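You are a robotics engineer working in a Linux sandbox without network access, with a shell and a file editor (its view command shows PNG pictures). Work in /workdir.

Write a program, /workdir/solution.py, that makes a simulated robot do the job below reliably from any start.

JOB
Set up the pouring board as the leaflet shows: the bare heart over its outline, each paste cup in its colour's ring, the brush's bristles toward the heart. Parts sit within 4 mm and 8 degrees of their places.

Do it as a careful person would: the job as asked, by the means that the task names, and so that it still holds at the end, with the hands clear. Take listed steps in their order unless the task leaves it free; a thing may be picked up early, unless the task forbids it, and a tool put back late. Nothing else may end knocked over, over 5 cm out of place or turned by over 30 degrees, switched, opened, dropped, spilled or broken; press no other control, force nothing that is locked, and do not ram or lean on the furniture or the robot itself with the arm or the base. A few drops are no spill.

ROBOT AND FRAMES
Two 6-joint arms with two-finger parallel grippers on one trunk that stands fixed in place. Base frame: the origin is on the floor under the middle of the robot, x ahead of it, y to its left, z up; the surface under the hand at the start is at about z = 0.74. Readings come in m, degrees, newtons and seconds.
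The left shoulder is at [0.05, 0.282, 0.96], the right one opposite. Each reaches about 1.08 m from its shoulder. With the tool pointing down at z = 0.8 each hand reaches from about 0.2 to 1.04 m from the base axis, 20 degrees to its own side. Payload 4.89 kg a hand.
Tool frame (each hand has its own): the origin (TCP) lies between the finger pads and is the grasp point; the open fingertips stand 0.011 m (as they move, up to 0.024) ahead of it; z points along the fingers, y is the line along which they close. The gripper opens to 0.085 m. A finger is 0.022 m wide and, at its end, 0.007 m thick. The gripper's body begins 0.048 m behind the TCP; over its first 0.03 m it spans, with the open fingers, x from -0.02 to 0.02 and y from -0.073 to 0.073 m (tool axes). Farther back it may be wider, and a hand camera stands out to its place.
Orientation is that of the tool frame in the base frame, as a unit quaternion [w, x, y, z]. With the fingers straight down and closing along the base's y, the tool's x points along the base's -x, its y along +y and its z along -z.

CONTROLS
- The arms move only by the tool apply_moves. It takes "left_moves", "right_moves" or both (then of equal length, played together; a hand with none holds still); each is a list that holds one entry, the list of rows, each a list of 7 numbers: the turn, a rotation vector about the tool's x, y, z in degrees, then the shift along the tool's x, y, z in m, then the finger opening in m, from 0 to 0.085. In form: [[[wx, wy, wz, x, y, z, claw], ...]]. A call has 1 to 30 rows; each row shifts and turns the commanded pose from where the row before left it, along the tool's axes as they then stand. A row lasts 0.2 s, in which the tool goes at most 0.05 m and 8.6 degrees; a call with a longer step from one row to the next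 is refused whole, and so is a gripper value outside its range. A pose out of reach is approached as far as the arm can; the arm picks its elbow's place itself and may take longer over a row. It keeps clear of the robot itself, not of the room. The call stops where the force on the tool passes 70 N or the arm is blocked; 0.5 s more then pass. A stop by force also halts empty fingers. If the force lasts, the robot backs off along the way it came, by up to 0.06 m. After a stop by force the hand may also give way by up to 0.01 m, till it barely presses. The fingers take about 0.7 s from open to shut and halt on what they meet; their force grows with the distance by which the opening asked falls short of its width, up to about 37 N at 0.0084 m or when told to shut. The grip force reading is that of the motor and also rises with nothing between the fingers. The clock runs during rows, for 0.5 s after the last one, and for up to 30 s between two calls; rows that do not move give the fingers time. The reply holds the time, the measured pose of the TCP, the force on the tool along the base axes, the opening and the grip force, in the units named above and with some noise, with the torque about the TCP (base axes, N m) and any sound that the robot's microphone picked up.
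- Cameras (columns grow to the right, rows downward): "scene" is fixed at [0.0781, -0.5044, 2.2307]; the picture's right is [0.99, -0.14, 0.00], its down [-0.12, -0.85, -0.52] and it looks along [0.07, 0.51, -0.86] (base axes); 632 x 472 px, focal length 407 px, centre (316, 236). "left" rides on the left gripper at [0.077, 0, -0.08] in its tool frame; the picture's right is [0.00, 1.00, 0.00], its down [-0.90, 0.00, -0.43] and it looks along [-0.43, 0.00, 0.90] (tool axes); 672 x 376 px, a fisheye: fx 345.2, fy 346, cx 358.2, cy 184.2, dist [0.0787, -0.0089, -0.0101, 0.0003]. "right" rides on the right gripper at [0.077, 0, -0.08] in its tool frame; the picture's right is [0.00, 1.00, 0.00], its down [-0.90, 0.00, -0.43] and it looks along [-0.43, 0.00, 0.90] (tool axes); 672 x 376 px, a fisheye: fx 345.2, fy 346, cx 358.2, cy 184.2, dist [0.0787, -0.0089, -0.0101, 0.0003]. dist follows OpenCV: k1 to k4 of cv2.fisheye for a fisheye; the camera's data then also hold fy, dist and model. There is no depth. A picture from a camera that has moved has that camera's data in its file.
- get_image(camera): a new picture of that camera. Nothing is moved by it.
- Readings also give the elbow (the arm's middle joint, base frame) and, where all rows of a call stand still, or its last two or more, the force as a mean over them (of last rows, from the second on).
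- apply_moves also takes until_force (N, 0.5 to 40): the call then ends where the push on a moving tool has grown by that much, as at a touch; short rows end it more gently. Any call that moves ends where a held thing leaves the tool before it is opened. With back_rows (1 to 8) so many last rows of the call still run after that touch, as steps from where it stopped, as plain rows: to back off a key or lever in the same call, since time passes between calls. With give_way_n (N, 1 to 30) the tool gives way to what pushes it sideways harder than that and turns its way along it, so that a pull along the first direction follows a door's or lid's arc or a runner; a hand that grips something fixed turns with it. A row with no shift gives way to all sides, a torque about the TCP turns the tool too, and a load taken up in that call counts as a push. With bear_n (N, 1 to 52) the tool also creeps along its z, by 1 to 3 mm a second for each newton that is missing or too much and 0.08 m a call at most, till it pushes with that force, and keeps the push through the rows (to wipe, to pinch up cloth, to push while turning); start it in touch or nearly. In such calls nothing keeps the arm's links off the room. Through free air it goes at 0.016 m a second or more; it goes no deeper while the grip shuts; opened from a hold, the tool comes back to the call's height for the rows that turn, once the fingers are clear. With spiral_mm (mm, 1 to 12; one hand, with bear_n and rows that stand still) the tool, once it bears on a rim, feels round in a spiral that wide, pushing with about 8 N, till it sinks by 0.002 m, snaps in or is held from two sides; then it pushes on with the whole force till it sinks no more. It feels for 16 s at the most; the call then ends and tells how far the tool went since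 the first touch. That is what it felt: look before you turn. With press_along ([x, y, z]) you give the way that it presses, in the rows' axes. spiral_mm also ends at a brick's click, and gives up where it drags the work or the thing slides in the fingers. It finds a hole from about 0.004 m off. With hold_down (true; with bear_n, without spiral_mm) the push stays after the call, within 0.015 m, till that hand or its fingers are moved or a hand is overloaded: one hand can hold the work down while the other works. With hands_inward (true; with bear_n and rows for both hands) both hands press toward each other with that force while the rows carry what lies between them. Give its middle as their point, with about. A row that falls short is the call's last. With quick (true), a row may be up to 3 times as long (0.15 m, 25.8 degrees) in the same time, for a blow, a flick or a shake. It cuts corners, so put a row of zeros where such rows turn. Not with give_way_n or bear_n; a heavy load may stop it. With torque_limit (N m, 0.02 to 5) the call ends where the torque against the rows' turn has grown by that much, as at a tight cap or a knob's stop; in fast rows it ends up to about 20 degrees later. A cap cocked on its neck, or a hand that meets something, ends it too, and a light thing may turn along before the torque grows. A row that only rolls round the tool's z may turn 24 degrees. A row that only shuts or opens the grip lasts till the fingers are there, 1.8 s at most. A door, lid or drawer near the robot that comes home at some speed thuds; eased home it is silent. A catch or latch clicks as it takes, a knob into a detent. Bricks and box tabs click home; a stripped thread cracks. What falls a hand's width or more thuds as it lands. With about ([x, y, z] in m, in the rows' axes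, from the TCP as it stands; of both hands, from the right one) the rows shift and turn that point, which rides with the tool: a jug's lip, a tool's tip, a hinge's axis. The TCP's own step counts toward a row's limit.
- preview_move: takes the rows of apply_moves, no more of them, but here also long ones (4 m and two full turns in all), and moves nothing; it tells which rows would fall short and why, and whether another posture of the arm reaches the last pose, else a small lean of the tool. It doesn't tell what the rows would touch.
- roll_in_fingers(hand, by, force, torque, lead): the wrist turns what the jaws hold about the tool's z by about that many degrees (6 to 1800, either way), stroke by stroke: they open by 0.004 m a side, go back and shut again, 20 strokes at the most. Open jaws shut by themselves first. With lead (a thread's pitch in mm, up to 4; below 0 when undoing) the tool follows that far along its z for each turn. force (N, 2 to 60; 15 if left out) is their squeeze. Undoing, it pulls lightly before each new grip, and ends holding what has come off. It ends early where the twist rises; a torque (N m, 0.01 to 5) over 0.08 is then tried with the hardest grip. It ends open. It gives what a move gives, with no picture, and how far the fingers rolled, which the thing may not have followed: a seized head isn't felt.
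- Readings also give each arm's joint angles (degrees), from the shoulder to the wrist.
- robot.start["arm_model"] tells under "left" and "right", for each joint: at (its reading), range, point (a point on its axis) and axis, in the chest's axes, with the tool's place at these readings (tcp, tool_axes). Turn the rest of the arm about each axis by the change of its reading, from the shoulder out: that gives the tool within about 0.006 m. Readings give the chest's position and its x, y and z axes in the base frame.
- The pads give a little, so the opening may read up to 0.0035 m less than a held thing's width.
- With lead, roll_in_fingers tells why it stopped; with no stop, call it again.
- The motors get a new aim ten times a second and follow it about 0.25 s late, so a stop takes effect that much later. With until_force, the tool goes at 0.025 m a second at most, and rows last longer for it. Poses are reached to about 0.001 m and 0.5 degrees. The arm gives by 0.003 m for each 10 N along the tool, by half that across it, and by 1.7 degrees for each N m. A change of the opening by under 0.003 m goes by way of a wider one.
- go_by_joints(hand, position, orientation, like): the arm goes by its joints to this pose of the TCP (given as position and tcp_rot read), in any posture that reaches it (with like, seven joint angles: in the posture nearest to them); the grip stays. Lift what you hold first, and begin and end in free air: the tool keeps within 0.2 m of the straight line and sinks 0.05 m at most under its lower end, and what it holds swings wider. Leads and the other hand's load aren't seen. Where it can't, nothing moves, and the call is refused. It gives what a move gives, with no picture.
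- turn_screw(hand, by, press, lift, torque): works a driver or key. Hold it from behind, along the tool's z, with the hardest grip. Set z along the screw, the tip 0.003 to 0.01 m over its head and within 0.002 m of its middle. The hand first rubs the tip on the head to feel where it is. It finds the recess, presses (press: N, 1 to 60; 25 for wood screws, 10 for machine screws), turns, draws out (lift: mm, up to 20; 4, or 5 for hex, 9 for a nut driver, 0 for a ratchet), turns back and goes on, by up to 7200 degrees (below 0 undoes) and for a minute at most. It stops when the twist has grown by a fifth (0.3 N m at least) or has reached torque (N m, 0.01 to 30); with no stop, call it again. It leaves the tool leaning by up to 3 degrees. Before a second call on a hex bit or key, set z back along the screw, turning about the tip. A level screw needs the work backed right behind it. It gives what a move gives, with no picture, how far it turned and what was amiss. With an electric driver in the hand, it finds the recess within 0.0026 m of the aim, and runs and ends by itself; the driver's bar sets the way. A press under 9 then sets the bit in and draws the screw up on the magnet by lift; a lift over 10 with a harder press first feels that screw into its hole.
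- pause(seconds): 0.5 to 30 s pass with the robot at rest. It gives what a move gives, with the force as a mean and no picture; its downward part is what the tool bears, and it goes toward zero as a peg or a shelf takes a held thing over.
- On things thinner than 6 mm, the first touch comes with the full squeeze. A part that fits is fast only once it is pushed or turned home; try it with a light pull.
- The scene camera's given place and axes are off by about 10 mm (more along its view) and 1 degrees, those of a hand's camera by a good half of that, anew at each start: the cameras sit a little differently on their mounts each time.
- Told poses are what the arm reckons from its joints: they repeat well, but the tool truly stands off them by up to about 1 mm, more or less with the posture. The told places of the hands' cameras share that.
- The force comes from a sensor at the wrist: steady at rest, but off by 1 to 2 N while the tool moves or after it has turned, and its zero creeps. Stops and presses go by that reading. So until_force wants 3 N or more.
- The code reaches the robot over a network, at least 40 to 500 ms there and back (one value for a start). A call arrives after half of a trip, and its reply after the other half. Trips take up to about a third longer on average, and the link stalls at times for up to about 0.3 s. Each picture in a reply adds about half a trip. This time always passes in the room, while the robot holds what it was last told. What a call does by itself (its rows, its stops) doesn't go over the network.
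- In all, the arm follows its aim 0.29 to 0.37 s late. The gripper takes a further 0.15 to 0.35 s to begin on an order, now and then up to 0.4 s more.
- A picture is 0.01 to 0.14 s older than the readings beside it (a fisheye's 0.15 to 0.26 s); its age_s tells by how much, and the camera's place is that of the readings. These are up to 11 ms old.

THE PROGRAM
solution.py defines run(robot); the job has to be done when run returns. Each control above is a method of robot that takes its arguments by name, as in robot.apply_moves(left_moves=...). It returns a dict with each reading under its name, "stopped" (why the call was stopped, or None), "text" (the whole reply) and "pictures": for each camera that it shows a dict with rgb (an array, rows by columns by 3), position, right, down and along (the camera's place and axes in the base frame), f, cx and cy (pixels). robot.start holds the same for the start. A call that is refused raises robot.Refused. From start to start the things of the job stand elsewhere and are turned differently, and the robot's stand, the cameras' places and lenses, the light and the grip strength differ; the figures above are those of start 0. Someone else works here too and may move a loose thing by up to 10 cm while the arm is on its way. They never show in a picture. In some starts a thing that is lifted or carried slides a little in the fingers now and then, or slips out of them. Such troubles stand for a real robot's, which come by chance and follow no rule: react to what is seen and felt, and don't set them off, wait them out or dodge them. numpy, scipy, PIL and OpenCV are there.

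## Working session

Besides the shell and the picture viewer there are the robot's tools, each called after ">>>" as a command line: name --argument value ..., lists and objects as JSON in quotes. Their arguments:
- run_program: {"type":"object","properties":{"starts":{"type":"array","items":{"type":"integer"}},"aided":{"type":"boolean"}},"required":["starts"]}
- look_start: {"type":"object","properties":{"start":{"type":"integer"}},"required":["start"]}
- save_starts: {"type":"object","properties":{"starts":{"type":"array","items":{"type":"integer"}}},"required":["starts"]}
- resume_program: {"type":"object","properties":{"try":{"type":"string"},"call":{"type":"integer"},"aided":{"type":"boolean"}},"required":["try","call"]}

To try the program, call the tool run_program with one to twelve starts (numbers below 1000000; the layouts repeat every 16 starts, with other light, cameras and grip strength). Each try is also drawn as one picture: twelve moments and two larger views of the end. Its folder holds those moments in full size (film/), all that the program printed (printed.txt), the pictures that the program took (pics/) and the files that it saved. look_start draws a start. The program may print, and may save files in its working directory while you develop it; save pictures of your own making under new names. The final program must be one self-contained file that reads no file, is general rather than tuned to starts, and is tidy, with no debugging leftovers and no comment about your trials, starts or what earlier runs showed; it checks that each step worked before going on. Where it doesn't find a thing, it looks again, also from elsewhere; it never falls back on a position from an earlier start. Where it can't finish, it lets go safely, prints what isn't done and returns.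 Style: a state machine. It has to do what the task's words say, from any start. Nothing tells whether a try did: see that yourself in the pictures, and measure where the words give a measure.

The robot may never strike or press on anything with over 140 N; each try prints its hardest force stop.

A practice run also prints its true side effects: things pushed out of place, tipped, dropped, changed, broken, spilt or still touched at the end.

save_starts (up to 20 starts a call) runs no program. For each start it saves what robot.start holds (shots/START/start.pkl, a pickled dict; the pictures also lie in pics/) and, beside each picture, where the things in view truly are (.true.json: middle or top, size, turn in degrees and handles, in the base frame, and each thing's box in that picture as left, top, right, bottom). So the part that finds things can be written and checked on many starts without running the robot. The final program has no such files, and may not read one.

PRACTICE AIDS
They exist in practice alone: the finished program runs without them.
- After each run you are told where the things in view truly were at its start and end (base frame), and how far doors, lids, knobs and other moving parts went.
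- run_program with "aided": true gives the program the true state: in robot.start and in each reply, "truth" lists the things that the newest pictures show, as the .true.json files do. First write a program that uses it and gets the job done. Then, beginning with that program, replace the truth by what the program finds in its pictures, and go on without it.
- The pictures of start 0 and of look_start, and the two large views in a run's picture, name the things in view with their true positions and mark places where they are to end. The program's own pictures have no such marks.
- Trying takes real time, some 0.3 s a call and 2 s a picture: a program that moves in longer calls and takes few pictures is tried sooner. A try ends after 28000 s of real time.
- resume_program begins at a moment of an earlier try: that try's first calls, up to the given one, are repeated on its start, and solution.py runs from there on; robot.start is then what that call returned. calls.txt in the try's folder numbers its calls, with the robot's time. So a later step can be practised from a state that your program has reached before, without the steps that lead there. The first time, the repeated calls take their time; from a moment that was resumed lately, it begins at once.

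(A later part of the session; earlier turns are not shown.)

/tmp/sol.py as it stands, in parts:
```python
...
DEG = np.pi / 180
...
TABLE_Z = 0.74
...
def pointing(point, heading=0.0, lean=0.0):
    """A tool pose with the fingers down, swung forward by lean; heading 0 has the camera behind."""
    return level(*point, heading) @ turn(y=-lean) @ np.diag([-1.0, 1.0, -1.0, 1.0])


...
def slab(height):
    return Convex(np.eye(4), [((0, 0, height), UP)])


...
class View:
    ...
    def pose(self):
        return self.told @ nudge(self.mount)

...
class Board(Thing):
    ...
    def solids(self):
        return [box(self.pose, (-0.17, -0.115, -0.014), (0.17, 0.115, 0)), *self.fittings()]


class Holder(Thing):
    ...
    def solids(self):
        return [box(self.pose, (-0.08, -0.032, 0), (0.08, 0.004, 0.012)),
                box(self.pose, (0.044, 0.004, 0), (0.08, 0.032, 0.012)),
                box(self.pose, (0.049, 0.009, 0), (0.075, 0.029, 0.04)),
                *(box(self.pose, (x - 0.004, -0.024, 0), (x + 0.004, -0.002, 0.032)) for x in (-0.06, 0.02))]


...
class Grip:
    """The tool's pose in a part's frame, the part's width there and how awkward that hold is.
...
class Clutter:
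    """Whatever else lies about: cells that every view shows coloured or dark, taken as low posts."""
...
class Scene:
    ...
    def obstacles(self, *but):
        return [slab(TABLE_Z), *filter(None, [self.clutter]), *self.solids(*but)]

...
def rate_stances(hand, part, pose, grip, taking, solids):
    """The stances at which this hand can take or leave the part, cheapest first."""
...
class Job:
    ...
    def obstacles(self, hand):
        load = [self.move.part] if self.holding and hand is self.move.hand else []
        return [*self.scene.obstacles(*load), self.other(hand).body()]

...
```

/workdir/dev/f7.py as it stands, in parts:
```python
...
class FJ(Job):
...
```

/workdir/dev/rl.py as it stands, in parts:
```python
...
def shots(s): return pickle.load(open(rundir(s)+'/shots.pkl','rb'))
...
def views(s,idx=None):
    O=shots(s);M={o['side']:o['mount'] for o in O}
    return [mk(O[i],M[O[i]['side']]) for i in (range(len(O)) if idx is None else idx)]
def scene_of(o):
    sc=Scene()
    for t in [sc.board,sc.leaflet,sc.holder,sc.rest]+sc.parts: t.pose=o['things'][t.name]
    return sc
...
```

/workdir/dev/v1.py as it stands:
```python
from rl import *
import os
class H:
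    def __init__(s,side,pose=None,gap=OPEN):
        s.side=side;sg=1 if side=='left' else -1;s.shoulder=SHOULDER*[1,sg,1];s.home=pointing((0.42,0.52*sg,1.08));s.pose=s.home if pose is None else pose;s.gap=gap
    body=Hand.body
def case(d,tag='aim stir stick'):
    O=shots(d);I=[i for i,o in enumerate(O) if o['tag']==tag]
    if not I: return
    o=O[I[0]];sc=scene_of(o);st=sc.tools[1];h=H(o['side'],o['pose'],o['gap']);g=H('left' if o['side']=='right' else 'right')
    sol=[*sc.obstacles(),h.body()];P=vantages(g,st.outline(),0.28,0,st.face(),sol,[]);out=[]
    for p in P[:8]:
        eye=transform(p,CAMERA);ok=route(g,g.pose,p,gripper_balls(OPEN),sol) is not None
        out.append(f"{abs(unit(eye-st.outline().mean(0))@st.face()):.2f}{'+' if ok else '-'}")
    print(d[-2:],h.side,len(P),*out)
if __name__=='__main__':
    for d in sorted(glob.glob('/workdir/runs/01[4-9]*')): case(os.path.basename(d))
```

>>> run_program --starts '[114,115,116,117,118,119,120,121,122,123,124,125]' --aided true

```text
start 114: the program ran to its end; ended at 725 s after 330 calls; force stops 0; side effects: none; picture: runs/026_start114/film.png
truly, at the start (base frame, m): pouring board middle [0.719, 0.214, 0.761], turned -88.0 degrees; small riser cup middle [0.553, 0.234, 0.76], turned 100.0 degrees; small riser cup middle [0.543, 0.142, 0.76], turned 24.0 degrees; small riser cup middle [0.676, -0.031, 0.76], turned 175.0 degrees; small riser cup middle [0.616, -0.164, 0.76], turned -24.0 degrees; bare plywood heart middle [0.797, 0.527, 0.775], turned -109.0 degrees; red paste cup middle [0.463, -0.165, 0.768], turned 127.0 degrees; gold paste cup middle [0.539, -0.048, 0.768], turned 15.0 degrees; silver paste cup middle [0.957, -0.149, 0.768], turned -123.0 degrees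; alcohol dropper middle [0.788, -0.104, 0.789], turned 177.0 degrees; dabbing brush middle [0.509, 0.46, 0.768], turned -95.0 degrees; upright stir stick middle [0.532, 0.374, 0.809], turned -95.0 degrees; brush holder middle [0.519, 0.439, 0.76], turned -95.0 degrees; purple heart paperweight middle [0.623, -0.355, 0.748], turned -80.0 degrees; pendant box middle [0.745, -0.355, 0.748], turned -97.0 degrees; pink mailer left inner wall middle [0.645, -0.449, 0.741], turned to -0.0 degrees (shut 90.0, open 0.0)
truly, at the end (base frame, m): pouring board middle [0.719, 0.214, 0.761], turned -88.0 degrees; small riser cup middle [0.688, 0.258, 0.774], turned 103.0 degrees; small riser cup middle [0.686, 0.32, 0.774], turned 42.0 degrees; small riser cup middle [0.756, 0.247, 0.774], turned -167.0 degrees; bare plywood heart middle [0.704, 0.288, 0.797], turned -88.0 degrees; red paste cup middle [0.796, 0.156, 0.782], turned 159.0 degrees; gold paste cup middle [0.799, 0.085, 0.782], turned 32.0 degrees; silver paste cup middle [0.725, 0.152, 0.782], turned -92.0 degrees; alcohol dropper middle [0.727, 0.083, 0.803], turned -165.0 degrees; dabbing brush middle [0.624, 0.142, 0.77], turned -88.0 degrees; upright stir stick middle [0.67, 0.078, 0.811], turned -88.0 degrees; brush holder middle [0.519, 0.439, 0.76], turned -95.0 degrees; pink mailer left front ear middle [0.566, -0.523, 0.741], turned to -0.0 degrees (shut 90.0, open 0.0); pink mailer front wall middle [0.565, -0.63, 0.741], turned to 0.0 degrees (shut 90.0, open 0.0); pink mailer left outer wall middle [0.645, -0.513, 0.741], turned to -0.0 degrees (shut 90.0, open 0.0); pink mailer left wall top middle [0.645, -0.48, 0.741], turned to -0.0 degrees (shut 90.0, open 0.0)
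truly, parts that move: pink mailer left inner wall turns from 90 (shut) to 0 (open) degrees: -0 at the start, -0 to -0 on the way, -0 at the end; pink mailer left front ear turns from 90 (shut) to 0 (open) degrees: -0 at the start, -0 to -0 on the way, -0 at the end; pink mailer front wall turns from 90 (shut) to 0 (open) degrees: 0 at the start, 0 to 0 on the way, 0 at the end; pink mailer left outer wall turns from 90 (shut) to 0 (open) degrees: -0 at the start, -0 to -0 on the way, -0 at the end; pink mailer left wall top turns from 90 (shut) to 0 (open) degrees: -0 at the start, -0 to -0 on the way, -0 at the end
The pouring board is set up.

start 115: the program ran to its end; ended at 669 s after 332 calls; force stops 0; side effects: none; picture: runs/026_start115/film.png
truly, at the start (base frame, m): pouring board middle [0.46, 0.214, 0.761], turned 164.0 degrees; small riser cup middle [0.512, -0.172, 0.76], turned 77.0 degrees; small riser cup middle [0.5, -0.017, 0.76], turned -79.0 degrees; small riser cup middle [0.903, -0.066, 0.76], turned 113.0 degrees; small riser cup middle [0.791, -0.059, 0.76], turned -142.0 degrees; bare plywood heart middle [0.664, 0.535, 0.775], turned -87.0 degrees; red paste cup middle [0.652, -0.016, 0.768], turned -108.0 degrees; gold paste cup middle [0.599, -0.119, 0.768], turned -167.0 degrees; silver paste cup middle [0.759, -0.148, 0.768], turned -69.0 degrees; alcohol dropper middle [0.683, -0.178, 0.789], turned -167.0 degrees; dabbing brush middle [0.506, 0.509, 0.768], turned -98.0 degrees; upright stir stick middle [0.525, 0.421, 0.809], turned -98.0 degrees; brush holder middle [0.516, 0.487, 0.76], turned -98.0 degrees; pouring leaflet middle [0.882, 0.217, 0.873], turned -93.0 degrees; purple heart paperweight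 middle [0.523, -0.355, 0.748], turned -80.0 degrees; pendant box middle [0.645, -0.355, 0.748], turned -97.0 degrees
truly, at the end (base frame, m): pouring board middle [0.46, 0.214, 0.761], turned 164.0 degrees; small riser cup middle [0.481, 0.17, 0.774], turned 90.0 degrees; small riser cup middle [0.565, 0.146, 0.774], turned -64.0 degrees; small riser cup middle [0.51, 0.231, 0.774], turned 83.0 degrees; bare plywood heart middle [0.536, 0.206, 0.797], turned 164.0 degrees; red paste cup middle [0.379, 0.159, 0.782], turned -79.0 degrees; gold paste cup middle [0.313, 0.178, 0.782], turned -123.0 degrees; silver paste cup middle [0.4, 0.228, 0.782], turned -25.0 degrees; alcohol dropper middle [0.332, 0.248, 0.803], turned -123.0 degrees; dabbing brush middle [0.42, 0.328, 0.77], turned 165.0 degrees; upright stir stick middle [0.346, 0.304, 0.811], turned 164.0 degrees; pink mailer left front ear middle [0.466, -0.523, 0.741], turned to -0.0 degrees (shut 90.0, open 0.0); brush holder middle [0.515, 0.487, 0.76], turned -99.0 degrees; pink mailer front wall middle [0.465, -0.63, 0.741], turned to 0.0 degrees (shut 90.0, open 0.0); pink mailer left outer wall middle [0.545, -0.513, 0.741], turned to -0.0 degrees (shut 90.0, open 0.0); pink mailer left wall top middle [0.545, -0.48, 0.741], turned to -0.0 degrees (shut 90.0, open 0.0)
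truly, parts that move: pink mailer left front ear turns from 90 (shut) to 0 (open) degrees: -0 at the start, -0 to -0 on the way, -0 at the end; pink mailer front wall turns from 90 (shut) to 0 (open) degrees: 0 at the start, 0 to 0 on the way, 0 at the end; pink mailer left outer wall turns from 90 (shut) to 0 (open) degrees: -0 at the start, -0 to -0 on the way, -0 at the end; pink mailer left wall top turns from 90 (shut) to 0 (open) degrees: -0 at the start, -0 to -0 on the way, -0 at the end; pink mailer left inner wall turns from 90 (shut) to 0 (open) degrees: -0 at the start, -0 to -0 on the way, -0 at the end
The pouring board is set up.

start 116: the program ran to its end; ended at 723 s after 352 calls; force stops 0; side effects: none; picture: runs/026_start116/film.png
truly, at the start (base frame, m): pouring board middle [0.797, 0.061, 0.761], turned -87.0 degrees; small riser cup middle [0.623, -0.316, 0.76], turned 54.0 degrees; small riser cup middle [0.505, -0.125, 0.76], turned 128.0 degrees; small riser cup middle [1.059, -0.301, 0.76], turned -29.0 degrees; small riser cup middle [0.838, -0.242, 0.76], turned -105.0 degrees; bare plywood heart middle [0.823, 0.366, 0.775], turned -81.0 degrees; red paste cup middle [0.708, -0.2, 0.768], turned 176.0 degrees; gold paste cup middle [0.582, -0.034, 0.768], turned 143.0 degrees; silver paste cup middle [0.603, 0.153, 0.768], turned -67.0 degrees; alcohol dropper middle [0.705, -0.275, 0.789], turned 86.0 degrees; dabbing brush middle [0.535, 0.343, 0.768], turned -65.0 degrees; upright stir stick middle [0.6, 0.28, 0.809], turned -65.0 degrees; brush holder middle [0.555, 0.33, 0.76], turned -65.0 degrees; purple heart paperweight middle [0.673, -0.505, 0.748], turned -80.0 degrees; board rest middle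 [0.828, 0.367, 0.756], turned -89.0 degrees; pendant box middle [0.795, -0.505, 0.748], turned -97.0 degrees
truly, at the end (base frame, m): pouring board middle [0.797, 0.061, 0.761], turned -87.0 degrees; small riser cup middle [0.761, 0.166, 0.774], turned 133.0 degrees; small riser cup middle [0.764, 0.104, 0.774], turned 146.0 degrees; small riser cup middle [0.832, 0.095, 0.774], turned -87.0 degrees; bare plywood heart middle [0.779, 0.135, 0.797], turned -87.0 degrees; red paste cup middle [0.876, 0.003, 0.782], turned -165.0 degrees; gold paste cup middle [0.88, -0.066, 0.782], turned 131.0 degrees; silver paste cup middle [0.804, -0.002, 0.782], turned -79.0 degrees; alcohol dropper middle [0.807, -0.071, 0.803], turned 104.0 degrees; dabbing brush middle [0.702, -0.014, 0.77], turned -87.0 degrees; upright stir stick middle [0.75, -0.077, 0.811], turned -87.0 degrees; brush holder middle [0.557, 0.331, 0.76], turned -65.0 degrees; pink mailer left front ear middle [0.616, -0.673, 0.741], turned to -0.0 degrees (shut 90.0, open 0.0); purple heart paperweight middle [0.673, -0.505, 0.748], turned -80.0 degrees; pink mailer left inner wall middle [0.695, -0.599, 0.741], turned to -0.0 degrees (shut 90.0, open 0.0); puzzle piece middle [0.675, 0.665, 0.752], turned -71.0 degrees
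truly, parts that move: pink mailer left front ear turns from 90 (shut) to 0 (open) degrees: -0 at the start, -0 to -0 on the way, -0 at the end; pink mailer left inner wall turns from 90 (shut) to 0 (open) degrees: -0 at the start, -0 to -0 on the way, -0 at the end; pink mailer left wall top turns from 90 (shut) to 0 (open) degrees: -0 at the start, -0 to -0 on the way, -0 at the end; pink mailer left outer wall turns from 90 (shut) to 0 (open) degrees: -0 at the start, -0 to -0 on the way, -0 at the end
The pouring board is set up.

start 117: the program ran to its end; ended at 739 s after 330 calls; force stops 0; side effects: none; picture: runs/026_start117/film.png
truly, at the start (base frame, m): pouring board middle [0.641, 0.212, 0.761], turned -93.0 degrees; small riser cup middle [0.452, 0.303, 0.76], turned 11.0 degrees; small riser cup middle [0.378, -0.05, 0.76], turned -131.0 degrees; small riser cup middle [0.886, -0.069, 0.76], turned 27.0 degrees; small riser cup middle [0.772, -0.192, 0.76], turned -154.0 degrees; bare plywood heart middle [0.664, 0.503, 0.775], turned -87.0 degrees; red paste cup middle [0.753, -0.071, 0.768], turned 45.0 degrees; gold paste cup middle [0.512, -0.106, 0.768], turned -120.0 degrees; silver paste cup middle [0.41, 0.097, 0.768], turned -50.0 degrees; alcohol dropper middle [0.906, -0.15, 0.789], turned -28.0 degrees; dabbing brush middle [0.513, 0.518, 0.768], turned -88.0 degrees; upright stir stick middle [0.547, 0.435, 0.809], turned -88.0 degrees; pouring leaflet middle [0.886, 0.224, 0.873], turned -92.0 degrees; pendant box middle [0.645, -0.355, 0.748], turned -97.0 degrees; board rest middle [0.669, 0.503, 0.756], turned -95.0 degrees; purple heart paperweight middle [0.523, -0.355, 0.748], turned -80.0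 degrees
truly, at the end (base frame, m): pouring board middle [0.641, 0.212, 0.761], turned -93.0 degrees; small riser cup middle [0.617, 0.319, 0.774], turned 10.0 degrees; small riser cup middle [0.613, 0.258, 0.774], turned -58.0 degrees; bare plywood heart middle [0.632, 0.288, 0.797], turned -93.0 degrees; red paste cup middle [0.714, 0.146, 0.782], turned 57.0 degrees; gold paste cup middle [0.71, 0.076, 0.782], turned -93.0 degrees; silver paste cup middle [0.642, 0.15, 0.782], turned -38.0 degrees; alcohol dropper middle [0.639, 0.079, 0.803], turned -31.0 degrees; dabbing brush middle [0.541, 0.147, 0.77], turned -93.0 degrees; upright stir stick middle [0.58, 0.081, 0.811], turned -92.0 degrees; pink mailer left front ear middle [0.466, -0.523, 0.741], turned to -0.0 degrees (shut 90.0, open 0.0); brush holder middle [0.526, 0.498, 0.76], turned -88.0 degrees; pink mailer front wall middle [0.465, -0.63, 0.741], turned to 0.0 degrees (shut 90.0, open 0.0); pink mailer left outer wall middle [0.545, -0.513, 0.741], turned to -0.0 degrees (shut 90.0, open 0.0); pink mailer left wall top middle [0.545, -0.48, 0.741], turned to -0.0 degrees (shut 90.0, open 0.0); pink mailer left inner wall middle [0.545, -0.449, 0.741], turned to -0.0 degrees (shut 90.0, open 0.0)
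truly, parts that move: pink mailer left front ear turns from 90 (shut) to 0 (open) degrees: -0 at the start, -0 to -0 on the way, -0 at the end; pink mailer front wall turns from 90 (shut) to 0 (open) degrees: 0 at the start, 0 to 0 on the way, 0 at the end; pink mailer left outer wall turns from 90 (shut) to 0 (open) degrees: -0 at the start, -0 to -0 on the way, -0 at the end; pink mailer left wall top turns from 90 (shut) to 0 (open) degrees: -0 at the start, -0 to -0 on the way, -0 at the end; pink mailer back wall turns from 90 (shut) to 0 (open) degrees: -0 at the start, -0 to -0 on the way, -0 at the end; pink mailer left inner wall turns from 90 (shut) to 0 (open) degrees: -0 at the start, -0 to -0 on the way, -0 at the end; pink mailer left lid wing turns from 90 (shut) to 0 (open) degrees: 0 at the start, 0 to 0 on the way, 0 at the end
The pouring board is set up.

start 118: the program ran to its end; ended at 729 s after 334 calls; force stops 0; side effects: none; picture: runs/026_start118/film.png
truly, at the start (base frame, m): pouring board middle [0.73, 0.109, 0.761], turned -91.0 degrees; small riser cup middle [0.53, 0.097, 0.76], turned -122.0 degrees; small riser cup middle [0.738, -0.213, 0.76], turned 13.0 degrees; small riser cup middle [0.823, -0.155, 0.76], turned -127.0 degrees; small riser cup middle [0.697, -0.123, 0.76], turned -141.0 degrees; bare plywood heart middle [0.752, 0.404, 0.775], turned -88.0 degrees; red paste cup middle [0.459, -0.071, 0.768], turned 131.0 degrees; gold paste cup middle [0.764, -0.302, 0.768], turned -125.0 degrees; silver paste cup middle [0.575, -0.156, 0.768], turned 83.0 degrees; alcohol dropper middle [0.919, -0.148, 0.789], turned -140.0 degrees; dabbing brush middle [0.531, 0.426, 0.768], turned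 -101.0 degrees; upright stir stick middle [0.547, 0.337, 0.809], turned -101.0 degrees; brush holder middle [0.54, 0.404, 0.76], turned -101.0 degrees; purple heart paperweight middle [0.623, -0.455, 0.748], turned -80.0 degrees; pendant box middle [0.745, -0.455, 0.748], turned -97.0 degrees; pink mailer left inner wall middle [0.645, -0.549, 0.741], turned to -0.0 degrees (shut 90.0, open 0.0)
truly, at the end (base frame, m): pouring board middle [0.73, 0.109, 0.761], turned -91.0 degrees; small riser cup middle [0.702, 0.154, 0.774], turned -107.0 degrees; small riser cup middle [0.701, 0.215, 0.774], turned -34.0 degrees; small riser cup middle [0.768, 0.141, 0.774], turned -128.0 degrees; bare plywood heart middle [0.718, 0.186, 0.797], turned -91.0 degrees; red paste cup middle [0.805, 0.047, 0.782], turned 145.0 degrees; gold paste cup middle [0.804, -0.024, 0.782], turned -111.0 degrees; silver paste cup middle [0.732, 0.048, 0.782], turned 112.0 degrees; alcohol dropper middle [0.732, -0.022, 0.803], turned -126.0 degrees; dabbing brush middle [0.632, 0.04, 0.77], turned -91.0 degrees; upright stir stick middle [0.673, -0.024, 0.811], turned -90.0 degrees; brush holder middle [0.54, 0.404, 0.76], turned -101.0 degrees; pink mailer left front ear middle [0.566, -0.623, 0.741], turned to -0.0 degrees (shut 90.0, open 0.0); purple heart paperweight middle [0.623, -0.455, 0.748], turned -80.0 degrees; pink mailer left inner wall middle [0.645, -0.549, 0.741], turned to -0.0 degrees (shut 90.0, open 0.0); pink mailer left wall top middle [0.645, -0.58, 0.741], turned to -0.0 degrees (shut 90.0, open 0.0)
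truly, parts that move: pink mailer left inner wall turns from 90 (shut) to 0 (open) degrees: -0 at the start, -0 to -0 on the way, -0 at the end; pink mailer left front ear turns from 90 (shut) to 0 (open) degrees: -0 at the start, -0 to -0 on the way, -0 at the end; pink mailer left wall top turns from 90 (shut) to 0 (open) degrees: -0 at the start, -0 to -0 on the way, -0 at the end; pink mailer left back ear turns from 90 (shut) to 0 (open) degrees: 0 at the start, 0 to 0 on the way, 0 at the end; pink mailer left outer wall turns from 90 (shut) to 0 (open) degrees: -0 at the start, -0 to -0 on the way, -0 at the end
The pouring board is set up.

start 119: the program ran to its end; ended at 757 s after 363 calls; force stops 0; side effects: none; picture: runs/026_start119/film.png
truly, at the start (base frame, m): pouring board middle [0.753, 0.132, 0.761], turned 12.0 degrees; small riser cup middle [0.506, -0.133, 0.76], turned 50.0 degrees; small riser cup middle [0.664, -0.076, 0.76], turned 72.0 degrees; small riser cup middle [1.069, -0.183, 0.76], turned -46.0 degrees; small riser cup middle [0.843, -0.258, 0.76], turned 175.0 degrees; bare plywood heart middle [0.864, 0.44, 0.775], turned -85.0 degrees; red paste cup middle [0.714, -0.224, 0.768], turned 161.0 degrees; gold paste cup middle [0.931, -0.253, 0.768], turned -145.0 degrees; silver paste cup middle [0.892, -0.148, 0.768], turned -83.0 degrees; alcohol dropper middle [0.827, -0.129, 0.789], turned -77.0 degrees; dabbing brush middle [0.611, 0.419, 0.768], turned -110.0 degrees; upright stir stick middle [0.613, 0.329, 0.809], turned -110.0 degrees; brush holder middle [0.617, 0.396, 0.76], turned -110.0 degrees; purple heart paperweight middle [0.723, -0.455, 0.748], turned -80.0 degrees; board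 rest middle [0.87, 0.44, 0.756], turned -93.0 degrees; pink mailer left inner wall middle [0.745, -0.549, 0.741], turned to -0.0 degrees (shut 90.0, open 0.0)
truly, at the end (base frame, m): pouring board middle [0.753, 0.132, 0.761], turned 12.0 degrees; small riser cup middle [0.63, 0.144, 0.774], turned 77.0 degrees; small riser cup middle [0.655, 0.081, 0.774], turned 85.0 degrees; small riser cup middle [0.716, 0.093, 0.774], turned -157.0 degrees; bare plywood heart middle [0.684, 0.104, 0.797], turned 11.0 degrees; red paste cup middle [0.8, 0.217, 0.782], turned -173.0 degrees; gold paste cup middle [0.867, 0.232, 0.782], turned -148.0 degrees; silver paste cup middle [0.813, 0.146, 0.782], turned -57.0 degrees; alcohol dropper middle [0.883, 0.162, 0.803], turned -65.0 degrees; dabbing brush middle [0.841, 0.049, 0.77], turned 12.0 degrees; upright stir stick middle [0.895, 0.105, 0.811], turned -168.0 degrees; brush holder middle [0.616, 0.396, 0.76], turned -110.0 degrees; pink mailer left front ear middle [0.666, -0.623, 0.741], turned to -0.0 degrees (shut 90.0, open 0.0)
truly, parts that move: pink mailer left inner wall turns from 90 (shut) to 0 (open) degrees: -0 at the start, -0 to -0 on the way, -0 at the end; pink mailer left front ear turns from 90 (shut) to 0 (open) degrees: -0 at the start, -0 to -0 on the way, -0 at the end; pink mailer left wall top turns from 90 (shut) to 0 (open) degrees: -0 at the start, -0 to -0 on the way, -0 at the end; pink mailer left lid wing turns from 90 (shut) to 0 (open) degrees: 0 at the start, 0 to 0 on the way, 0 at the end; pink mailer left outer wall turns from 90 (shut) to 0 (open) degrees: -0 at the start, -0 to -0 on the way, -0 at the end
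The pouring board is set up.

start 120: the program ran to its end; ended at 632 s after 323 calls; force stops 0; side effects: none; picture: runs/026_start120/film.png
truly, at the start (base frame, m): pouring board middle [0.706, 0.166, 0.761], turned -91.0 degrees; small riser cup middle [0.513, 0.176, 0.76], turned 166.0 degrees; small riser cup middle [0.508, -0.152, 0.76], turned -6.0 degrees; small riser cup middle [0.75, -0.076, 0.76], turned 89.0 degrees; small riser cup middle [0.704, -0.192, 0.76], turned -91.0 degrees; bare plywood heart middle [0.757, 0.484, 0.775], turned -83.0 degrees; red paste cup middle [0.787, -0.161, 0.768], turned 61.0 degrees; gold paste cup middle [0.596, -0.177, 0.768], turned -56.0 degrees; silver paste cup middle [0.512, 0.043, 0.768], turned 14.0 degrees; alcohol dropper middle [0.928, -0.116, 0.789], turned -67.0 degrees; dabbing brush middle [0.471, 0.395, 0.768], turned -76.0 degrees; upright stir stick middle [0.523, 0.321, 0.809], turned -76.0 degrees; brush holder middle [0.489, 0.379, 0.76], turned -76.0 degrees; purple heart paperweight middle [0.573, -0.405, 0.748], turned -80.0 degrees; pouring leaflet middle [0.943, 0.146, 0.873], turned -89.0 degrees; pendant box middle [0.695, -0.405, 0.748], turned -97.0 degrees
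truly, at the end (base frame, m): pouring board middle [0.706, 0.166, 0.761], turned -91.0 degrees; small riser cup middle [0.677, 0.211, 0.774], turned 165.0 degrees; small riser cup middle [0.679, 0.273, 0.774], turned 38.0 degrees; small riser cup middle [0.743, 0.198, 0.774], turned 118.0 degrees; small riser cup middle [0.746, 0.285, 0.774], turned -63.0 degrees; bare plywood heart middle [0.694, 0.241, 0.797], turned -91.0 degrees; red paste cup middle [0.781, 0.103, 0.782], turned 75.0 degrees; gold paste cup middle [0.779, 0.033, 0.782], turned -42.0 degrees; silver paste cup middle [0.709, 0.104, 0.782], turned 29.0 degrees; alcohol dropper middle [0.707, 0.034, 0.803], turned -83.0 degrees; dabbing brush middle [0.607, 0.098, 0.77], turned -91.0 degrees; upright stir stick middle [0.648, 0.033, 0.811], turned -91.0 degrees; pink mailer left front ear middle [0.516, -0.573, 0.741], turned to -0.0 degrees (shut 90.0, open 0.0); brush holder middle [0.489, 0.379, 0.76], turned -76.0 degrees; pink mailer left wall top middle [0.595, -0.53, 0.741], turned to -0.0 degrees (shut 90.0, open 0.0); pink mailer left inner wall middle [0.595, -0.499, 0.741], turned to -0.0 degrees (shut 90.0, open 0.0)
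truly, parts that move: pink mailer left front ear turns from 90 (shut) to 0 (open) degrees: -0 at the start, -0 to -0 on the way, -0 at the end; pink mailer left wall top turns from 90 (shut) to 0 (open) degrees: -0 at the start, -0 to -0 on the way, -0 at the end; pink mailer left inner wall turns from 90 (shut) to 0 (open) degrees: -0 at the start, -0 to -0 on the way, -0 at the end; pink mailer left outer wall turns from 90 (shut) to 0 (open) degrees: -0 at the start, -0 to -0 on the way, -0 at the end
The pouring board is set up.

start 121: the program ran to its end; ended at 511 s after 238 calls; force stops 0; side effects: none; picture: runs/026_start121/film.png
truly, at the start (base frame, m): pouring board middle [0.775, 0.16, 0.761], turned -90.0 degrees; small riser cup middle [0.577, 0.111, 0.76], turned -171.0 degrees; small riser cup middle [0.559, -0.031, 0.76], turned 158.0 degrees; small riser cup middle [0.583, -0.154, 0.76], turned -95.0 degrees; small riser cup middle [0.904, -0.102, 0.76], turned 125.0 degrees; bare plywood heart middle [0.821, 0.469, 0.775], turned -80.0 degrees; red paste cup middle [0.787, -0.117, 0.768], turned -126.0 degrees; gold paste cup middle [0.703, -0.184, 0.768], turned -180.0 degrees; silver paste cup middle [1.078, -0.16, 0.768], turned -143.0 degrees; alcohol dropper middle [0.812, -0.207, 0.789], turned -20.0 degrees; dabbing brush middle [0.52, 0.366, 0.768], turned -78.0 degrees; upright stir stick middle [0.569, 0.29, 0.809], turned -78.0 degrees; purple heart paperweight middle [0.673, -0.405, 0.748], turned -80.0 degrees; brush holder middle [0.537, 0.349, 0.76], turned -78.0 degrees; pink mailer left inner wall middle [0.695, -0.499, 0.741], turned to -0.0 degrees (shut 90.0, open 0.0); pendant box middle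 [0.795, -0.405, 0.748], turned -97.0 degrees
truly, at the end (base frame, m): pouring board middle [0.775, 0.16, 0.761], turned -90.0 degrees; small riser cup middle [0.745, 0.204, 0.774], turned -155.0 degrees; small riser cup middle [0.746, 0.266, 0.774], turned -172.0 degrees; small riser cup middle [0.811, 0.191, 0.774], turned 138.0 degrees; bare plywood heart middle [0.762, 0.234, 0.797], turned -90.0 degrees; red paste cup middle [0.787, -0.117, 0.768], turned -126.0 degrees; gold paste cup middle [0.703, -0.184, 0.768], turned -180.0 degrees; silver paste cup middle [1.098, -0.171, 0.768], turned -140.0 degrees; alcohol dropper middle [0.812, -0.207, 0.789], turned -20.0 degrees; dabbing brush middle [0.52, 0.366, 0.768], turned -78.0 degrees; upright stir stick middle [0.569, 0.29, 0.809], turned -78.0 degrees; pink mailer left front ear middle [0.616, -0.573, 0.741], turned to -0.0 degrees (shut 90.0, open 0.0); brush holder middle [0.537, 0.349, 0.76], turned -78.0 degrees; pink mailer front wall middle [0.615, -0.68, 0.741], turned to 0.0 degrees (shut 90.0, open 0.0); purple heart paperweight middle [0.673, -0.405, 0.748], turned -80.0 degrees; pink mailer left wall top middle [0.695, -0.53, 0.741], turned to -0.0 degrees (shut 90.0, open 0.0)
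truly, parts that move: pink mailer left inner wall turns from 90 (shut) to 0 (open) degrees: -0 at the start, -0 to -0 on the way, -0 at the end; pink mailer left front ear turns from 90 (shut) to 0 (open) degrees: -0 at the start, -0 to -0 on the way, -0 at the end; pink mailer front wall turns from 90 (shut) to 0 (open) degrees: 0 at the start, 0 to 0 on the way, 0 at the end; pink mailer left wall top turns from 90 (shut) to 0 (open) degrees: -0 at the start, -0 to -0 on the way, -0 at the end; pink mailer left outer wall turns from 90 (shut) to 0 (open) degrees: -0 at the start, -0 to -0 on the way, -0 at the end; pink mailer left lid wing turns from 90 (shut) to 0 (open) degrees: 0 at the start, 0 to 0 on the way, 0 at the end
CARRY: the right arm stopped in row 3 (right hand): the held thing left the tool; the commanded pose is now the measured one
GRASP: the right arm stopped in row 4 (right hand): the held thing left the tool; the commanded pose is now the measured one
No way is left to move the silver paste cup.
Not done: silver paste cup, gold paste cup, red paste cup, dropper, brush, stir stick

start 122: the program ran to its end; ended at 663 s after 331 calls; force stops 0; side effects: none; picture: runs/026_start122/film.png
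truly, at the start (base frame, m): pouring board middle [0.725, 0.06, 0.761], turned -90.0 degrees; small riser cup middle [0.533, -0.028, 0.76], turned -155.0 degrees; small riser cup middle [0.559, -0.195, 0.76], turned -102.0 degrees; small riser cup middle [0.677, -0.277, 0.76], turned 79.0 degrees; small riser cup middle [1.019, -0.279, 0.76], turned 141.0 degrees; bare plywood heart middle [0.827, 0.386, 0.775], turned -71.0 degrees; red paste cup middle [0.796, -0.174, 0.768], turned 51.0 degrees; gold paste cup middle [0.582, -0.338, 0.768], turned -74.0 degrees; silver paste cup middle [0.69, -0.163, 0.768], turned 121.0 degrees; alcohol dropper middle [0.759, -0.269, 0.789], turned 5.0 degrees; dabbing brush middle [0.597, 0.39, 0.768], turned -85.0 degrees; upright stir stick middle [0.637, 0.309, 0.809], turned -85.0 degrees; purple heart paperweight middle [0.623, -0.505, 0.748], turned -80.0 degrees; pendant box middle [0.745, -0.505, 0.748], turned -97.0 degrees; pink mailer left inner wall middle [0.645, -0.599, 0.741], turned to -0.0 degrees (shut 90.0, open 0.0); pink mailer left wall top middle [0.645, -0.63, 0.741], turned to -0.0 degrees (shut 90.0, open 0.0)
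truly, at the end (base frame, m): pouring board middle [0.725, 0.06, 0.761], turned -90.0 degrees; small riser cup middle [0.694, 0.105, 0.774], turned -140.0 degrees; small riser cup middle [0.76, 0.092, 0.774], turned -73.0 degrees; small riser cup middle [0.695, 0.166, 0.774], turned 109.0 degrees; bare plywood heart middle [0.711, 0.135, 0.797], turned -90.0 degrees; red paste cup middle [0.8, -0.001, 0.782], turned 66.0 degrees; gold paste cup middle [0.8, -0.073, 0.782], turned -59.0 degrees; silver paste cup middle [0.729, -0.001, 0.782], turned 136.0 degrees; alcohol dropper middle [0.728, -0.071, 0.803], turned 20.0 degrees; dabbing brush middle [0.626, -0.01, 0.77], turned -90.0 degrees; upright stir stick middle [0.67, -0.074, 0.811], turned -89.0 degrees; purple heart paperweight middle [0.623, -0.505, 0.748], turned -80.0 degrees; pink mailer left front ear middle [0.566, -0.673, 0.741], turned to -0.0 degrees (shut 90.0, open 0.0); pink mailer left inner wall middle [0.645, -0.599, 0.741], turned to -0.0 degrees (shut 90.0, open 0.0); brush holder middle [0.612, 0.372, 0.76], turned -85.0 degrees; puzzle piece middle [0.671, 0.573, 0.752], turned 10.0 degrees
truly, parts that move: pink mailer left inner wall turns from 90 (shut) to 0 (open) degrees: -0 at the start, -0 to -0 on the way, -0 at the end; pink mailer left wall top turns from 90 (shut) to 0 (open) degrees: -0 at the start, -0 to -0 on the way, -0 at the end; pink mailer left front ear turns from 90 (shut) to 0 (open) degrees: -0 at the start, -0 to -0 on the way, -0 at the end
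The pouring board is set up.

start 123: the program ran to its end; ended at 666 s after 322 calls; force stops 0; side effects: none; picture: runs/026_start123/film.png
truly, at the start (base frame, m): pouring board middle [0.705, 0.163, 0.761], turned -178.0 degrees; small riser cup middle [0.581, -0.02, 0.76], turned 1.0 degrees; small riser cup middle [0.612, -0.2, 0.76], turned 113.0 degrees; small riser cup middle [0.76, -0.173, 0.76], turned -106.0 degrees; small riser cup middle [0.86, -0.049, 0.76], turned 124.0 degrees; bare plywood heart middle [0.81, 0.404, 0.775], turned -82.0 degrees; red paste cup middle [0.855, -0.27, 0.768], turned 135.0 degrees; gold paste cup middle [0.771, -0.043, 0.768], turned -62.0 degrees; silver paste cup middle [0.95, -0.232, 0.768], turned 175.0 degrees; alcohol dropper middle [0.678, -0.053, 0.789], turned 20.0 degrees; dabbing brush middle [0.629, 0.403, 0.768], turned -81.0 degrees; upright stir stick middle [0.674, 0.325, 0.809], turned -81.0 degrees; purple heart paperweight middle [0.673, -0.455, 0.748], turned -80.0 degrees; brush holder middle [0.645, 0.386, 0.76], turned -81.0 degrees; pendant box middle [0.795, -0.455, 0.748], turned -97.0 degrees; pink mailer left inner wall middle [0.695, -0.549, 0.741], turned to -0.0 degrees (shut 90.0, open 0.0)
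truly, at the end (base frame, m): pouring board middle [0.705, 0.163, 0.761], turned -178.0 degrees; small riser cup middle [0.738, 0.128, 0.774], turned 19.0 degrees; small riser cup middle [0.748, 0.196, 0.774], turned -73.0 degrees; small riser cup middle [0.825, 0.131, 0.774], turned 141.0 degrees; bare plywood heart middle [0.779, 0.18, 0.797], turned -177.0 degrees; red paste cup middle [0.647, 0.087, 0.782], turned 168.0 degrees; gold paste cup middle [0.577, 0.084, 0.782], turned -45.0 degrees; silver paste cup middle [0.642, 0.158, 0.782], turned -153.0 degrees; alcohol dropper middle [0.573, 0.157, 0.803], turned 37.0 degrees; dabbing brush middle [0.634, 0.258, 0.77], turned -178.0 degrees; upright stir stick middle [0.569, 0.213, 0.811], turned -178.0 degrees; pink mailer left front ear middle [0.616, -0.623, 0.741], turned to -0.0 degrees (shut 90.0, open 0.0); purple heart paperweight middle [0.673, -0.455, 0.748], turned -80.0 degrees; brush holder middle [0.645, 0.386, 0.76], turned -81.0 degrees; pink mailer left inner wall middle [0.695, -0.549, 0.741], turned to -0.0 degrees (shut 90.0, open 0.0); pink mailer left wall top middle [0.695, -0.58, 0.741], turned to -0.0 degrees (shut 90.0, open 0.0)
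truly, parts that move: pink mailer left inner wall turns from 90 (shut) to 0 (open) degrees: -0 at the start, -0 to -0 on the way, -0 at the end; pink mailer left front ear turns from 90 (shut) to 0 (open) degrees: -0 at the start, -0 to -0 on the way, -0 at the end; pink mailer left wall top turns from 90 (shut) to 0 (open) degrees: -0 at the start, -0 to -0 on the way, -0 at the end; pink mailer left outer wall turns from 90 (shut) to 0 (open) degrees: -0 at the start, -0 to -0 on the way, -0 at the end
The pouring board is set up.

start 124: the program ran to its end; ended at 915 s after 454 calls; force stops 0; side effects: none; picture: runs/026_start124/film.png
truly, at the start (base frame, m): pouring board middle [0.648, 0.15, 0.761], turned 15.0 degrees; small riser cup middle [0.926, 0.015, 0.76], turned -19.0 degrees; small riser cup middle [0.896, -0.099, 0.76], turned -154.0 degrees; small riser cup middle [0.89, 0.292, 0.76], turned 101.0 degrees; small riser cup middle [0.903, 0.193, 0.76], turned -64.0 degrees; bare plywood heart middle [0.853, 0.431, 0.775], turned -92.0 degrees; red paste cup middle [0.895, -0.206, 0.768], turned 108.0 degrees; gold paste cup middle [0.737, -0.06, 0.768], turned -179.0 degrees; silver paste cup middle [0.719, -0.199, 0.768], turned -55.0 degrees; alcohol dropper middle [1.051, -0.173, 0.789], turned -22.0 degrees; dabbing brush middle [0.614, 0.437, 0.768], turned -121.0 degrees; upright stir stick middle [0.598, 0.349, 0.809], turned -121.0 degrees; brush holder middle [0.614, 0.414, 0.76], turned -121.0 degrees; purple heart paperweight middle [0.723, -0.405, 0.748], turned -80.0 degrees; board rest middle [0.859, 0.43, 0.756], turned -100.0 degrees; pendant box middle [0.845, -0.405, 0.748], turned -97.0 degrees
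truly, at the end (base frame, m): pouring board middle [0.648, 0.15, 0.761], turned 16.0 degrees; small riser cup middle [0.614, 0.109, 0.774], turned -33.0 degrees; small riser cup middle [0.524, 0.154, 0.774], turned -122.0 degrees; small riser cup middle [0.554, 0.093, 0.774], turned 72.0 degrees; bare plywood heart middle [0.579, 0.118, 0.797], turned 15.0 degrees; red paste cup middle [0.688, 0.238, 0.782], turned 138.0 degrees; gold paste cup middle [0.756, 0.258, 0.782], turned -148.0 degrees; silver paste cup middle [0.707, 0.17, 0.782], turned -24.0 degrees; alcohol dropper middle [0.774, 0.187, 0.803], turned 8.0 degrees; dabbing brush middle [0.742, 0.074, 0.77], turned 15.0 degrees; upright stir stick middle [0.792, 0.134, 0.811], turned -164.0 degrees; brush holder middle [0.614, 0.414, 0.76], turned -121.0 degrees; pink mailer left front ear middle [0.666, -0.573, 0.741], turned to -0.0 degrees (shut 90.0, open 0.0); pink mailer front wall middle [0.665, -0.68, 0.741], turned to 0.0 degrees (shut 90.0, open 0.0)
truly, parts that move: pink mailer left front ear turns from 90 (shut) to 0 (open) degrees: -0 at the start, -0 to -0 on the way, -0 at the end; pink mailer front wall turns from 90 (shut) to 0 (open) degrees: 0 at the start, 0 to 0 on the way, 0 at the end; pink mailer left inner wall turns from 90 (shut) to 0 (open) degrees: -0 at the start, -0 to -0 on the way, -0 at the end; pink mailer left wall top turns from 90 (shut) to 0 (open) degrees: -0 at the start, -0 to -0 on the way, -0 at the end; pink mailer left outer wall turns from 90 (shut) to 0 (open) degrees: -0 at the start, -0 to -0 on the way, -0 at the end; pink mailer left lid wing turns from 90 (shut) to 0 (open) degrees: 0 at the start, 0 to 0 on the way, 0 at the end
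The pouring board is set up.

start 125: the program ran to its end; ended at 814 s after 352 calls; force stops 0; side effects: none; picture: runs/026_start125/film.png
truly, at the start (base frame, m): pouring board middle [0.742, 0.108, 0.761], turned -92.0 degrees; small riser cup middle [0.487, 0.117, 0.76], turned -80.0 degrees; small riser cup middle [0.63, -0.191, 0.76], turned -10.0 degrees; small riser cup middle [0.938, -0.215, 0.76], turned 6.0 degrees; small riser cup middle [0.751, -0.138, 0.76], turned 82.0 degrees; bare plywood heart middle [0.785, 0.393, 0.775], turned -91.0 degrees; red paste cup middle [0.764, -0.233, 0.768], turned 111.0 degrees; gold paste cup middle [0.571, -0.111, 0.768], turned 101.0 degrees; silver paste cup middle [0.624, -0.287, 0.768], turned 9.0 degrees; alcohol dropper middle [0.455, -0.156, 0.789], turned -101.0 degrees; dabbing brush middle [0.529, 0.43, 0.768], turned -91.0 degrees; upright stir stick middle [0.559, 0.345, 0.809], turned -91.0 degrees; purple heart paperweight middle [0.623, -0.455, 0.748], turned -80.0 degrees; pendant box middle [0.745, -0.455, 0.748], turned -97.0 degrees; pink mailer left inner wall middle [0.645, -0.549, 0.741], turned to -0.0 degrees (shut 90.0, open 0.0); pink mailer left wall top middle [0.645, -0.58, 0.741], turned to -0.0 degrees (shut 90.0, open 0.0)
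truly, at the end (base frame, m): pouring board middle [0.742, 0.108, 0.761], turned -92.0 degrees; small riser cup middle [0.713, 0.152, 0.774], turned -67.0 degrees; small riser cup middle [0.717, 0.215, 0.774], turned 16.0 degrees; small riser cup middle [0.779, 0.138, 0.774], turned 93.0 degrees; bare plywood heart middle [0.731, 0.183, 0.797], turned -92.0 degrees; red paste cup middle [0.815, 0.043, 0.782], turned 139.0 degrees; gold paste cup middle [0.812, -0.028, 0.782], turned 99.0 degrees; silver paste cup middle [0.743, 0.046, 0.782], turned 37.0 degrees; alcohol dropper middle [0.738, -0.025, 0.803], turned -89.0 degrees; dabbing brush middle [0.641, 0.042, 0.77], turned -93.0 degrees; upright stir stick middle [0.681, -0.024, 0.811], turned -92.0 degrees; brush holder middle [0.541, 0.41, 0.76], turned -91.0 degrees; pink mailer left front ear middle [0.566, -0.623, 0.741], turned to -0.0 degrees (shut 90.0, open 0.0); purple heart paperweight middle [0.623, -0.455, 0.748], turned -80.0 degrees; pink mailer left inner wall middle [0.645, -0.549, 0.741], turned to -0.0 degrees (shut 90.0, open 0.0); pink mailer left wall top middle [0.645, -0.58, 0.741], turned to -0.0 degrees (shut 90.0, open 0.0)
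truly, parts that move: pink mailer left inner wall turns from 90 (shut) to 0 (open) degrees: -0 at the start, -0 to -0 on the way, -0 at the end; pink mailer left wall top turns from 90 (shut) to 0 (open) degrees: -0 at the start, -0 to -0 on the way, -0 at the end; pink mailer left front ear turns from 90 (shut) to 0 (open) degrees: -0 at the start, -0 to -0 on the way, -0 at the end; pink mailer left outer wall turns from 90 (shut) to 0 (open) degrees: -0 at the start, -0 to -0 on the way, -0 at the end; pink mailer front wall turns from 90 (shut) to 0 (open) degrees: 0 at the start, 0 to 0 on the way, 0 at the end
The pouring board is set up.
```

```bash
cd /workdir/dev; python score.py '026*' 2>&1 | cut -c1-200; tail -22 ../runs/026_start121/log.txt | cut -c1-230; grep -c . ../runs/026_start124/log.txt; grep -h "!!\|STOP\|SOUND" ../runs/026*/log.txt | cut -c1-200
```

```text
026_start114 ok  ris 0.7 1.2 0.8 1.3 | plyw 0.8/0° | silv 0.9 | gold 0.5 | red  1.3 | drop 0.9 | dabb 1.5/0° | stir 2.6/t3
026_start115 ok  ris 1.4 0.5 0.9 1.2 | plyw 0.4/0° | silv 0.5 | gold 0.6 | red  0.7 | drop 0.6 | dabb 0.6/1° | stir 2.4/t2
026_start116 ok  ris 0.6 0.5 1.9 1.1 | plyw 1.1/0° | silv 1.5 | gold 1.5 | red  0.9 | drop 0.4 | dabb 0.8/0° | stir 3.5/t3
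026_start117 ok  ris 0.6 0.6 0.2 1.1 | plyw 0.4/0° | silv 1.3 | gold 1.0 | red  1.4 | drop 2.2 | dabb 1.5/0° | stir 2.2/t2
026_start118 ok  ris 1.0 0.5 1.7 1.7 | plyw 1.8/0° | silv 1.0 | gold 1.3 | red  1.7 | drop 1.7 | dabb 1.4/0° | stir 2.0/t3
026_start119 ok  ris 0.7 0.5 1.2 0.3 | plyw 1.7/-1° | silv 1.8 | gold 0.9 | red  2.3 | drop 1.6 | dabb 1.9/0° | stir 1.6/t1
026_start120 ok  ris 1.2 0.5 1.1 1.7 | plyw 0.4/0° | silv 1.1 | gold 0.4 | red  1.1 | drop 0.3 | dabb 0.3/0° | stir 2.1/t3
026_start121 BAD ris 1.0 0.0 1.0 0.0 | plyw 1.0/0° | silv 418.0 | gold 258.0 | red  224.0 | drop 237.4 | dabb 317.5/12° | stir 302.4/t2
026_start122 ok  ris 0.0 1.0 1.0 1.4 | plyw 1.0/0° | silv 1.4 | gold 1.0 | red  1.0 | drop 1.0 | dabb 1.0/0° | stir 2.0/t2
026_start123 ok  ris 0.3 1.2 0.9 0.7 | plyw 1.5/1° | silv 1.2 | gold 1.4 | red  1.7 | drop 1.6 | dabb 2.4/0° | stir 2.2/t3
026_start124 ok  ris 0.6 0.0 1.4 0.0 | plyw 1.3/-1° | silv 0.2 | gold 1.8 | red  1.6 | drop 2.3 | dabb 1.1/-1° | stir 2.0/t2
026_start125 ok  ris 1.3 1.1 1.6 1.1 | plyw 0.7/0° | silv 0.2 | gold 1.5 | red  0.5 | drop 2.6 | dabb 0.8/-1° | stir 2.5/t2
  approach c145 v39 t313 cpu0 err [0.6 1.7 0.5] tilt 0.0/0 yaw 0.3 0.91/0.81/1.0mm/0.0 0.89/0.79/1.0mm/0.2 0.96/0.73/1.2mm/0.2
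  grasp c148 v39 t318 cpu0 gap 0.0068
  aim c158 v40 t342 cpu0 err [-0.  -0.2  0.8] tilt 16.1/16 yaw -0.3 B[-0.9 -0.7] 0.96/0.95/7.7mm/0.7
  set_down c165 v40 t355 cpu0  feel False [-0.   0.7 -0.2]
  check c169 v41 t363 cpu0 err [0.7 1.1 0.5] tilt 0.0/0 yaw 0.2 seat True off 1.3 B[-0.3  0.3] 0.94/1.00/1.3mm/0.1
plan c169 v41 t363 cpu0 silver paste cup right lean 42,42 cost 1.8  from [ 1.078 -0.159  0.74 ]
  approach c180 v44 t386 cpu0 err [0.4 0.8 0.5] tilt 0.0/0 0.72/1.00/0.3mm/0.0 0.79/1.00/3.6mm/0.0 0.80/1.00/2.3mm/0.0
  grasp c182 v44 t390 cpu0 gap 0.054
   STOP stopped in row 3 (right hand): the held thing left the tool; the commanded pose is now the measured one 
!! carry c183 v44 Trouble('the right arm stopped in row 3 (right hand): the held thing left the tool; the commanded pose is now the measured one') err [0.4 0.8 0.5] tilt 0.0/0
recover c185 v44 t395 cpu0 
search c192 v46 t405 cpu1 2 views silver paste cup at [ 1.089 -0.168  0.74 ] err [-0.8 -0.3  0.5] tilt 0.0/0
inspect c201 v48 t426 cpu1  B[0.1 0.3] 1.00/1.00/0.2mm/0.1
plan c201 v48 t426 cpu0 silver paste cup right lean 54,54 cost 2.0  from [ 1.089 -0.168  0.74 ]
  approach c214 v51 t454 cpu0 err [-2.3 -1.   0.5] tilt 0.0/0 0.97/1.00/1.6mm/0.0 0.94/1.00/0.2mm/0.0 0.86/1.00/1.7mm/0.0
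   STOP stopped in row 4 (right hand): the held thing left the tool; the commanded pose is now the measured one 
!! grasp c216 v51 Trouble('the right arm stopped in row 4 (right hand): the held thing left the tool; the commanded pose is now the measured one') err [-2.3 -1.   0.5] tilt 0.0/0
recover c218 v51 t463 cpu0 
search c227 v53 t484 cpu1 2 views silver paste cup at [ 1.098 -0.171  0.74 ] err [0.1 0.1 0.5] tilt 0.0/0
inspect c236 v55 t504 cpu1  B[-0.3  0.2] 0.99/1.00/0.4mm/0.0
plan c236 v55 t504 cpu1 
  finish c238 v55 t511 cpu0 
97
   STOP stopped in row 2 (left hand): it sank and bears again, or is held from two sides; the commanded pose is now the measured one 03, -0.0003, -0.0275] | chest position: [-0.0001, -0.0, 0.9601] | c
   STOP stopped in row 3 (right hand): the held thing left the tool; the commanded pose is now the measured one 
!! carry c183 v44 Trouble('the right arm stopped in row 3 (right hand): the held thing left the tool; the commanded pose is now the measured one') err [0.4 0.8 0.5] tilt 0.0/0
   STOP stopped in row 4 (right hand): the held thing left the tool; the commanded pose is now the measured one 
!! grasp c216 v51 Trouble('the right arm stopped in row 4 (right hand): the held thing left the tool; the commanded pose is now the measured one') err [-2.3 -1.   0.5] tilt 0.0/0
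   STOP stopped in row 2 (left hand): it sank and bears again, or is held from two sides; the commanded pose is now the measured one [0.0007, 0.0028, -0.0285] | chest position: [0.0001, 0.0, 0.96] | c
   STOP stopped in row 2 (left hand): it sank and bears again, or is held from two sides; the commanded pose is now the measured one [0.0006, 0.0018, -0.0279] | chest position: [0.0001, 0.0, 0.96] | c
   STOP stopped in row 2 (left hand): it sank and bears again, or is held from two sides; the commanded pose is now the measured one [0.0001, 0.0023, -0.0282] | chest position: [0.0001, 0.0, 0.96] | c
```

```bash
cd /workdir; cat > dev/slips.py <<'EOF'
import glob,re,collections,sys
N=collections.Counter();S=collections.Counter()
for f in sorted(glob.glob('/workdir/runs/*/log.txt')):
    last=None;drop=False
    for l in open(f):
        m=re.match(r'plan .* cpu\d+ (.*) (left|right) lean (\d+),(\d+)',l)
        if m: last=(m[1].rstrip('1234 ').split()[-2 if 'riser' in m[1] else -1],int(m[3]));drop=False
        if l.startswith('  grasp') and last: N[last[0],last[1]//14*14]+=1
        if l.startswith('DROP'): drop=True
        if l.startswith('!!') and ('left the tool' in l or 'slipped' in l) and not drop: print(f.split('/')[-2],last,l[3:75].strip());S[last[0],last[1]//14*14]+=1
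print({k:(S[k],N[k]) for k in sorted(N)})
EOF
python dev/slips.py; cd dev; cat > f17.py <<'EOF'
from f7 import *
O=shots('026_start121');o=O[-1];sc=scene_of(o);sc.clutter=Clutter(views('026_start121',range(16)),scene_of(O[16]).solids())
p=sc.cups[0];print(p.pose[:3,3]);h=FJ(sc).hands[0]
for nm,sol in (('all',sc.obstacles(p)),('table',[slab(TABLE_Z)]),('noleaflet',sc.obstacles(p,sc.leaflet)),('nodropper',sc.obstacles(p,sc.dropper))):
  for L in (42,48,54,58,62):
   for s in (1,-1):
    for gh in (0.052,):
     g=Grip(pointing((0,0,gh),0,s*L*DEG),p.width);T=rate_stances(h,p,p.pose,g,True,sol)
     if T: print(nm,s*L,[(round(t.cost,1),round(np.degrees(t.joints[2]))) for t in T], len(rate_stances(h,p,sc.board.pose@p.seats[0],g,False,sol)))
EOF
python f17.py
```

```text
012_start33 ('cup', 0) carry c282 v64 Trouble('the left arm fell short (stopped in row 14 (left
013_start40 ('stick', 3) carry c294 v70 Trouble('the stir stick has slipped out of the fingers')
013_start42 ('riser', 0) carry c55 v19 Trouble('the left arm fell short (stopped in row 1 (left h
014_start58 ('cup', 0) carry c206 v49 Trouble('the right arm fell short (stopped in row 11 (rig
015_start72 ('cup', 0) carry c215 v53 Trouble('the left arm fell short (stopped in row 8 (left
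015_start72 ('cup', 0) carry c237 v58 Trouble('the gold paste cup has slipped out of the finger
017_start83 ('riser', 0) carry c93 v28 Trouble('the right arm stopped in row 14 (right hand): the
019_start107 ('riser', 0) carry c142 v38 Trouble('the left arm stopped in row 2 (left hand): the h
019_start107 ('cup', 0) carry c339 v79 Trouble('the right arm stopped in row 5 (right hand): the
019_start109 ('cup', 0) carry c222 v52 Trouble('the right arm stopped in row 2 (right hand): the
019_start109 ('stick', 19) carry c763 v188 Trouble('the right arm stopped in row 22 (right hand): t
021_start111 ('cup', 15) carry c338 v79 Trouble('the right arm stopped in row 3 (right hand): the
021_start111 ('stick', 27) carry c759 v182 Trouble('the left arm stopped in row 25 (left hand): the
021_start112 ('stick', 0) carry c519 v113 Trouble('the left arm stopped in row 5 (left hand): the
026_start121 ('cup', 42) carry c183 v44 Trouble('the right arm stopped in row 3 (right hand): the
026_start121 ('cup', 54) grasp c216 v51 Trouble('the right arm stopped in row 4 (right hand): the
{('brush', 0): (0, 56), ('brush', 14): (0, 1), ('cup', 0): (6, 136), ('cup', 14): (1, 42), ('cup', 42): (2, 11), ('dropper', 0): (0, 41), ('dropper', 14): (0, 17), ('dropper', 28): (0, 11), ('dropper', 42): (0, 1), ('heart', 42): (0, 30), ('heart', 56): (0, 47), ('riser', 0): (3, 185), ('riser', 14): (0, 69), ('riser', 28): (0, 17), ('riser', 42): (0, 5), ('stick', 0): (2, 60), ('stick', 14): (2, 10), ('stick', 28): (0, 1), ('stick', 42): (0, 1)}
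[ 1.098 -0.171  0.74 ]
table 54 [(np.float64(0.6), 19)] 12
table 58 [(np.float64(0.6), 21)] 12
table 62 [(np.float64(2.5), 21)] 12
nodropper 54 [(np.float64(0.6), 19)] 8
nodropper 58 [(np.float64(0.6), 21)] 8
nodropper 62 [(np.float64(2.5), 21)] 4
```

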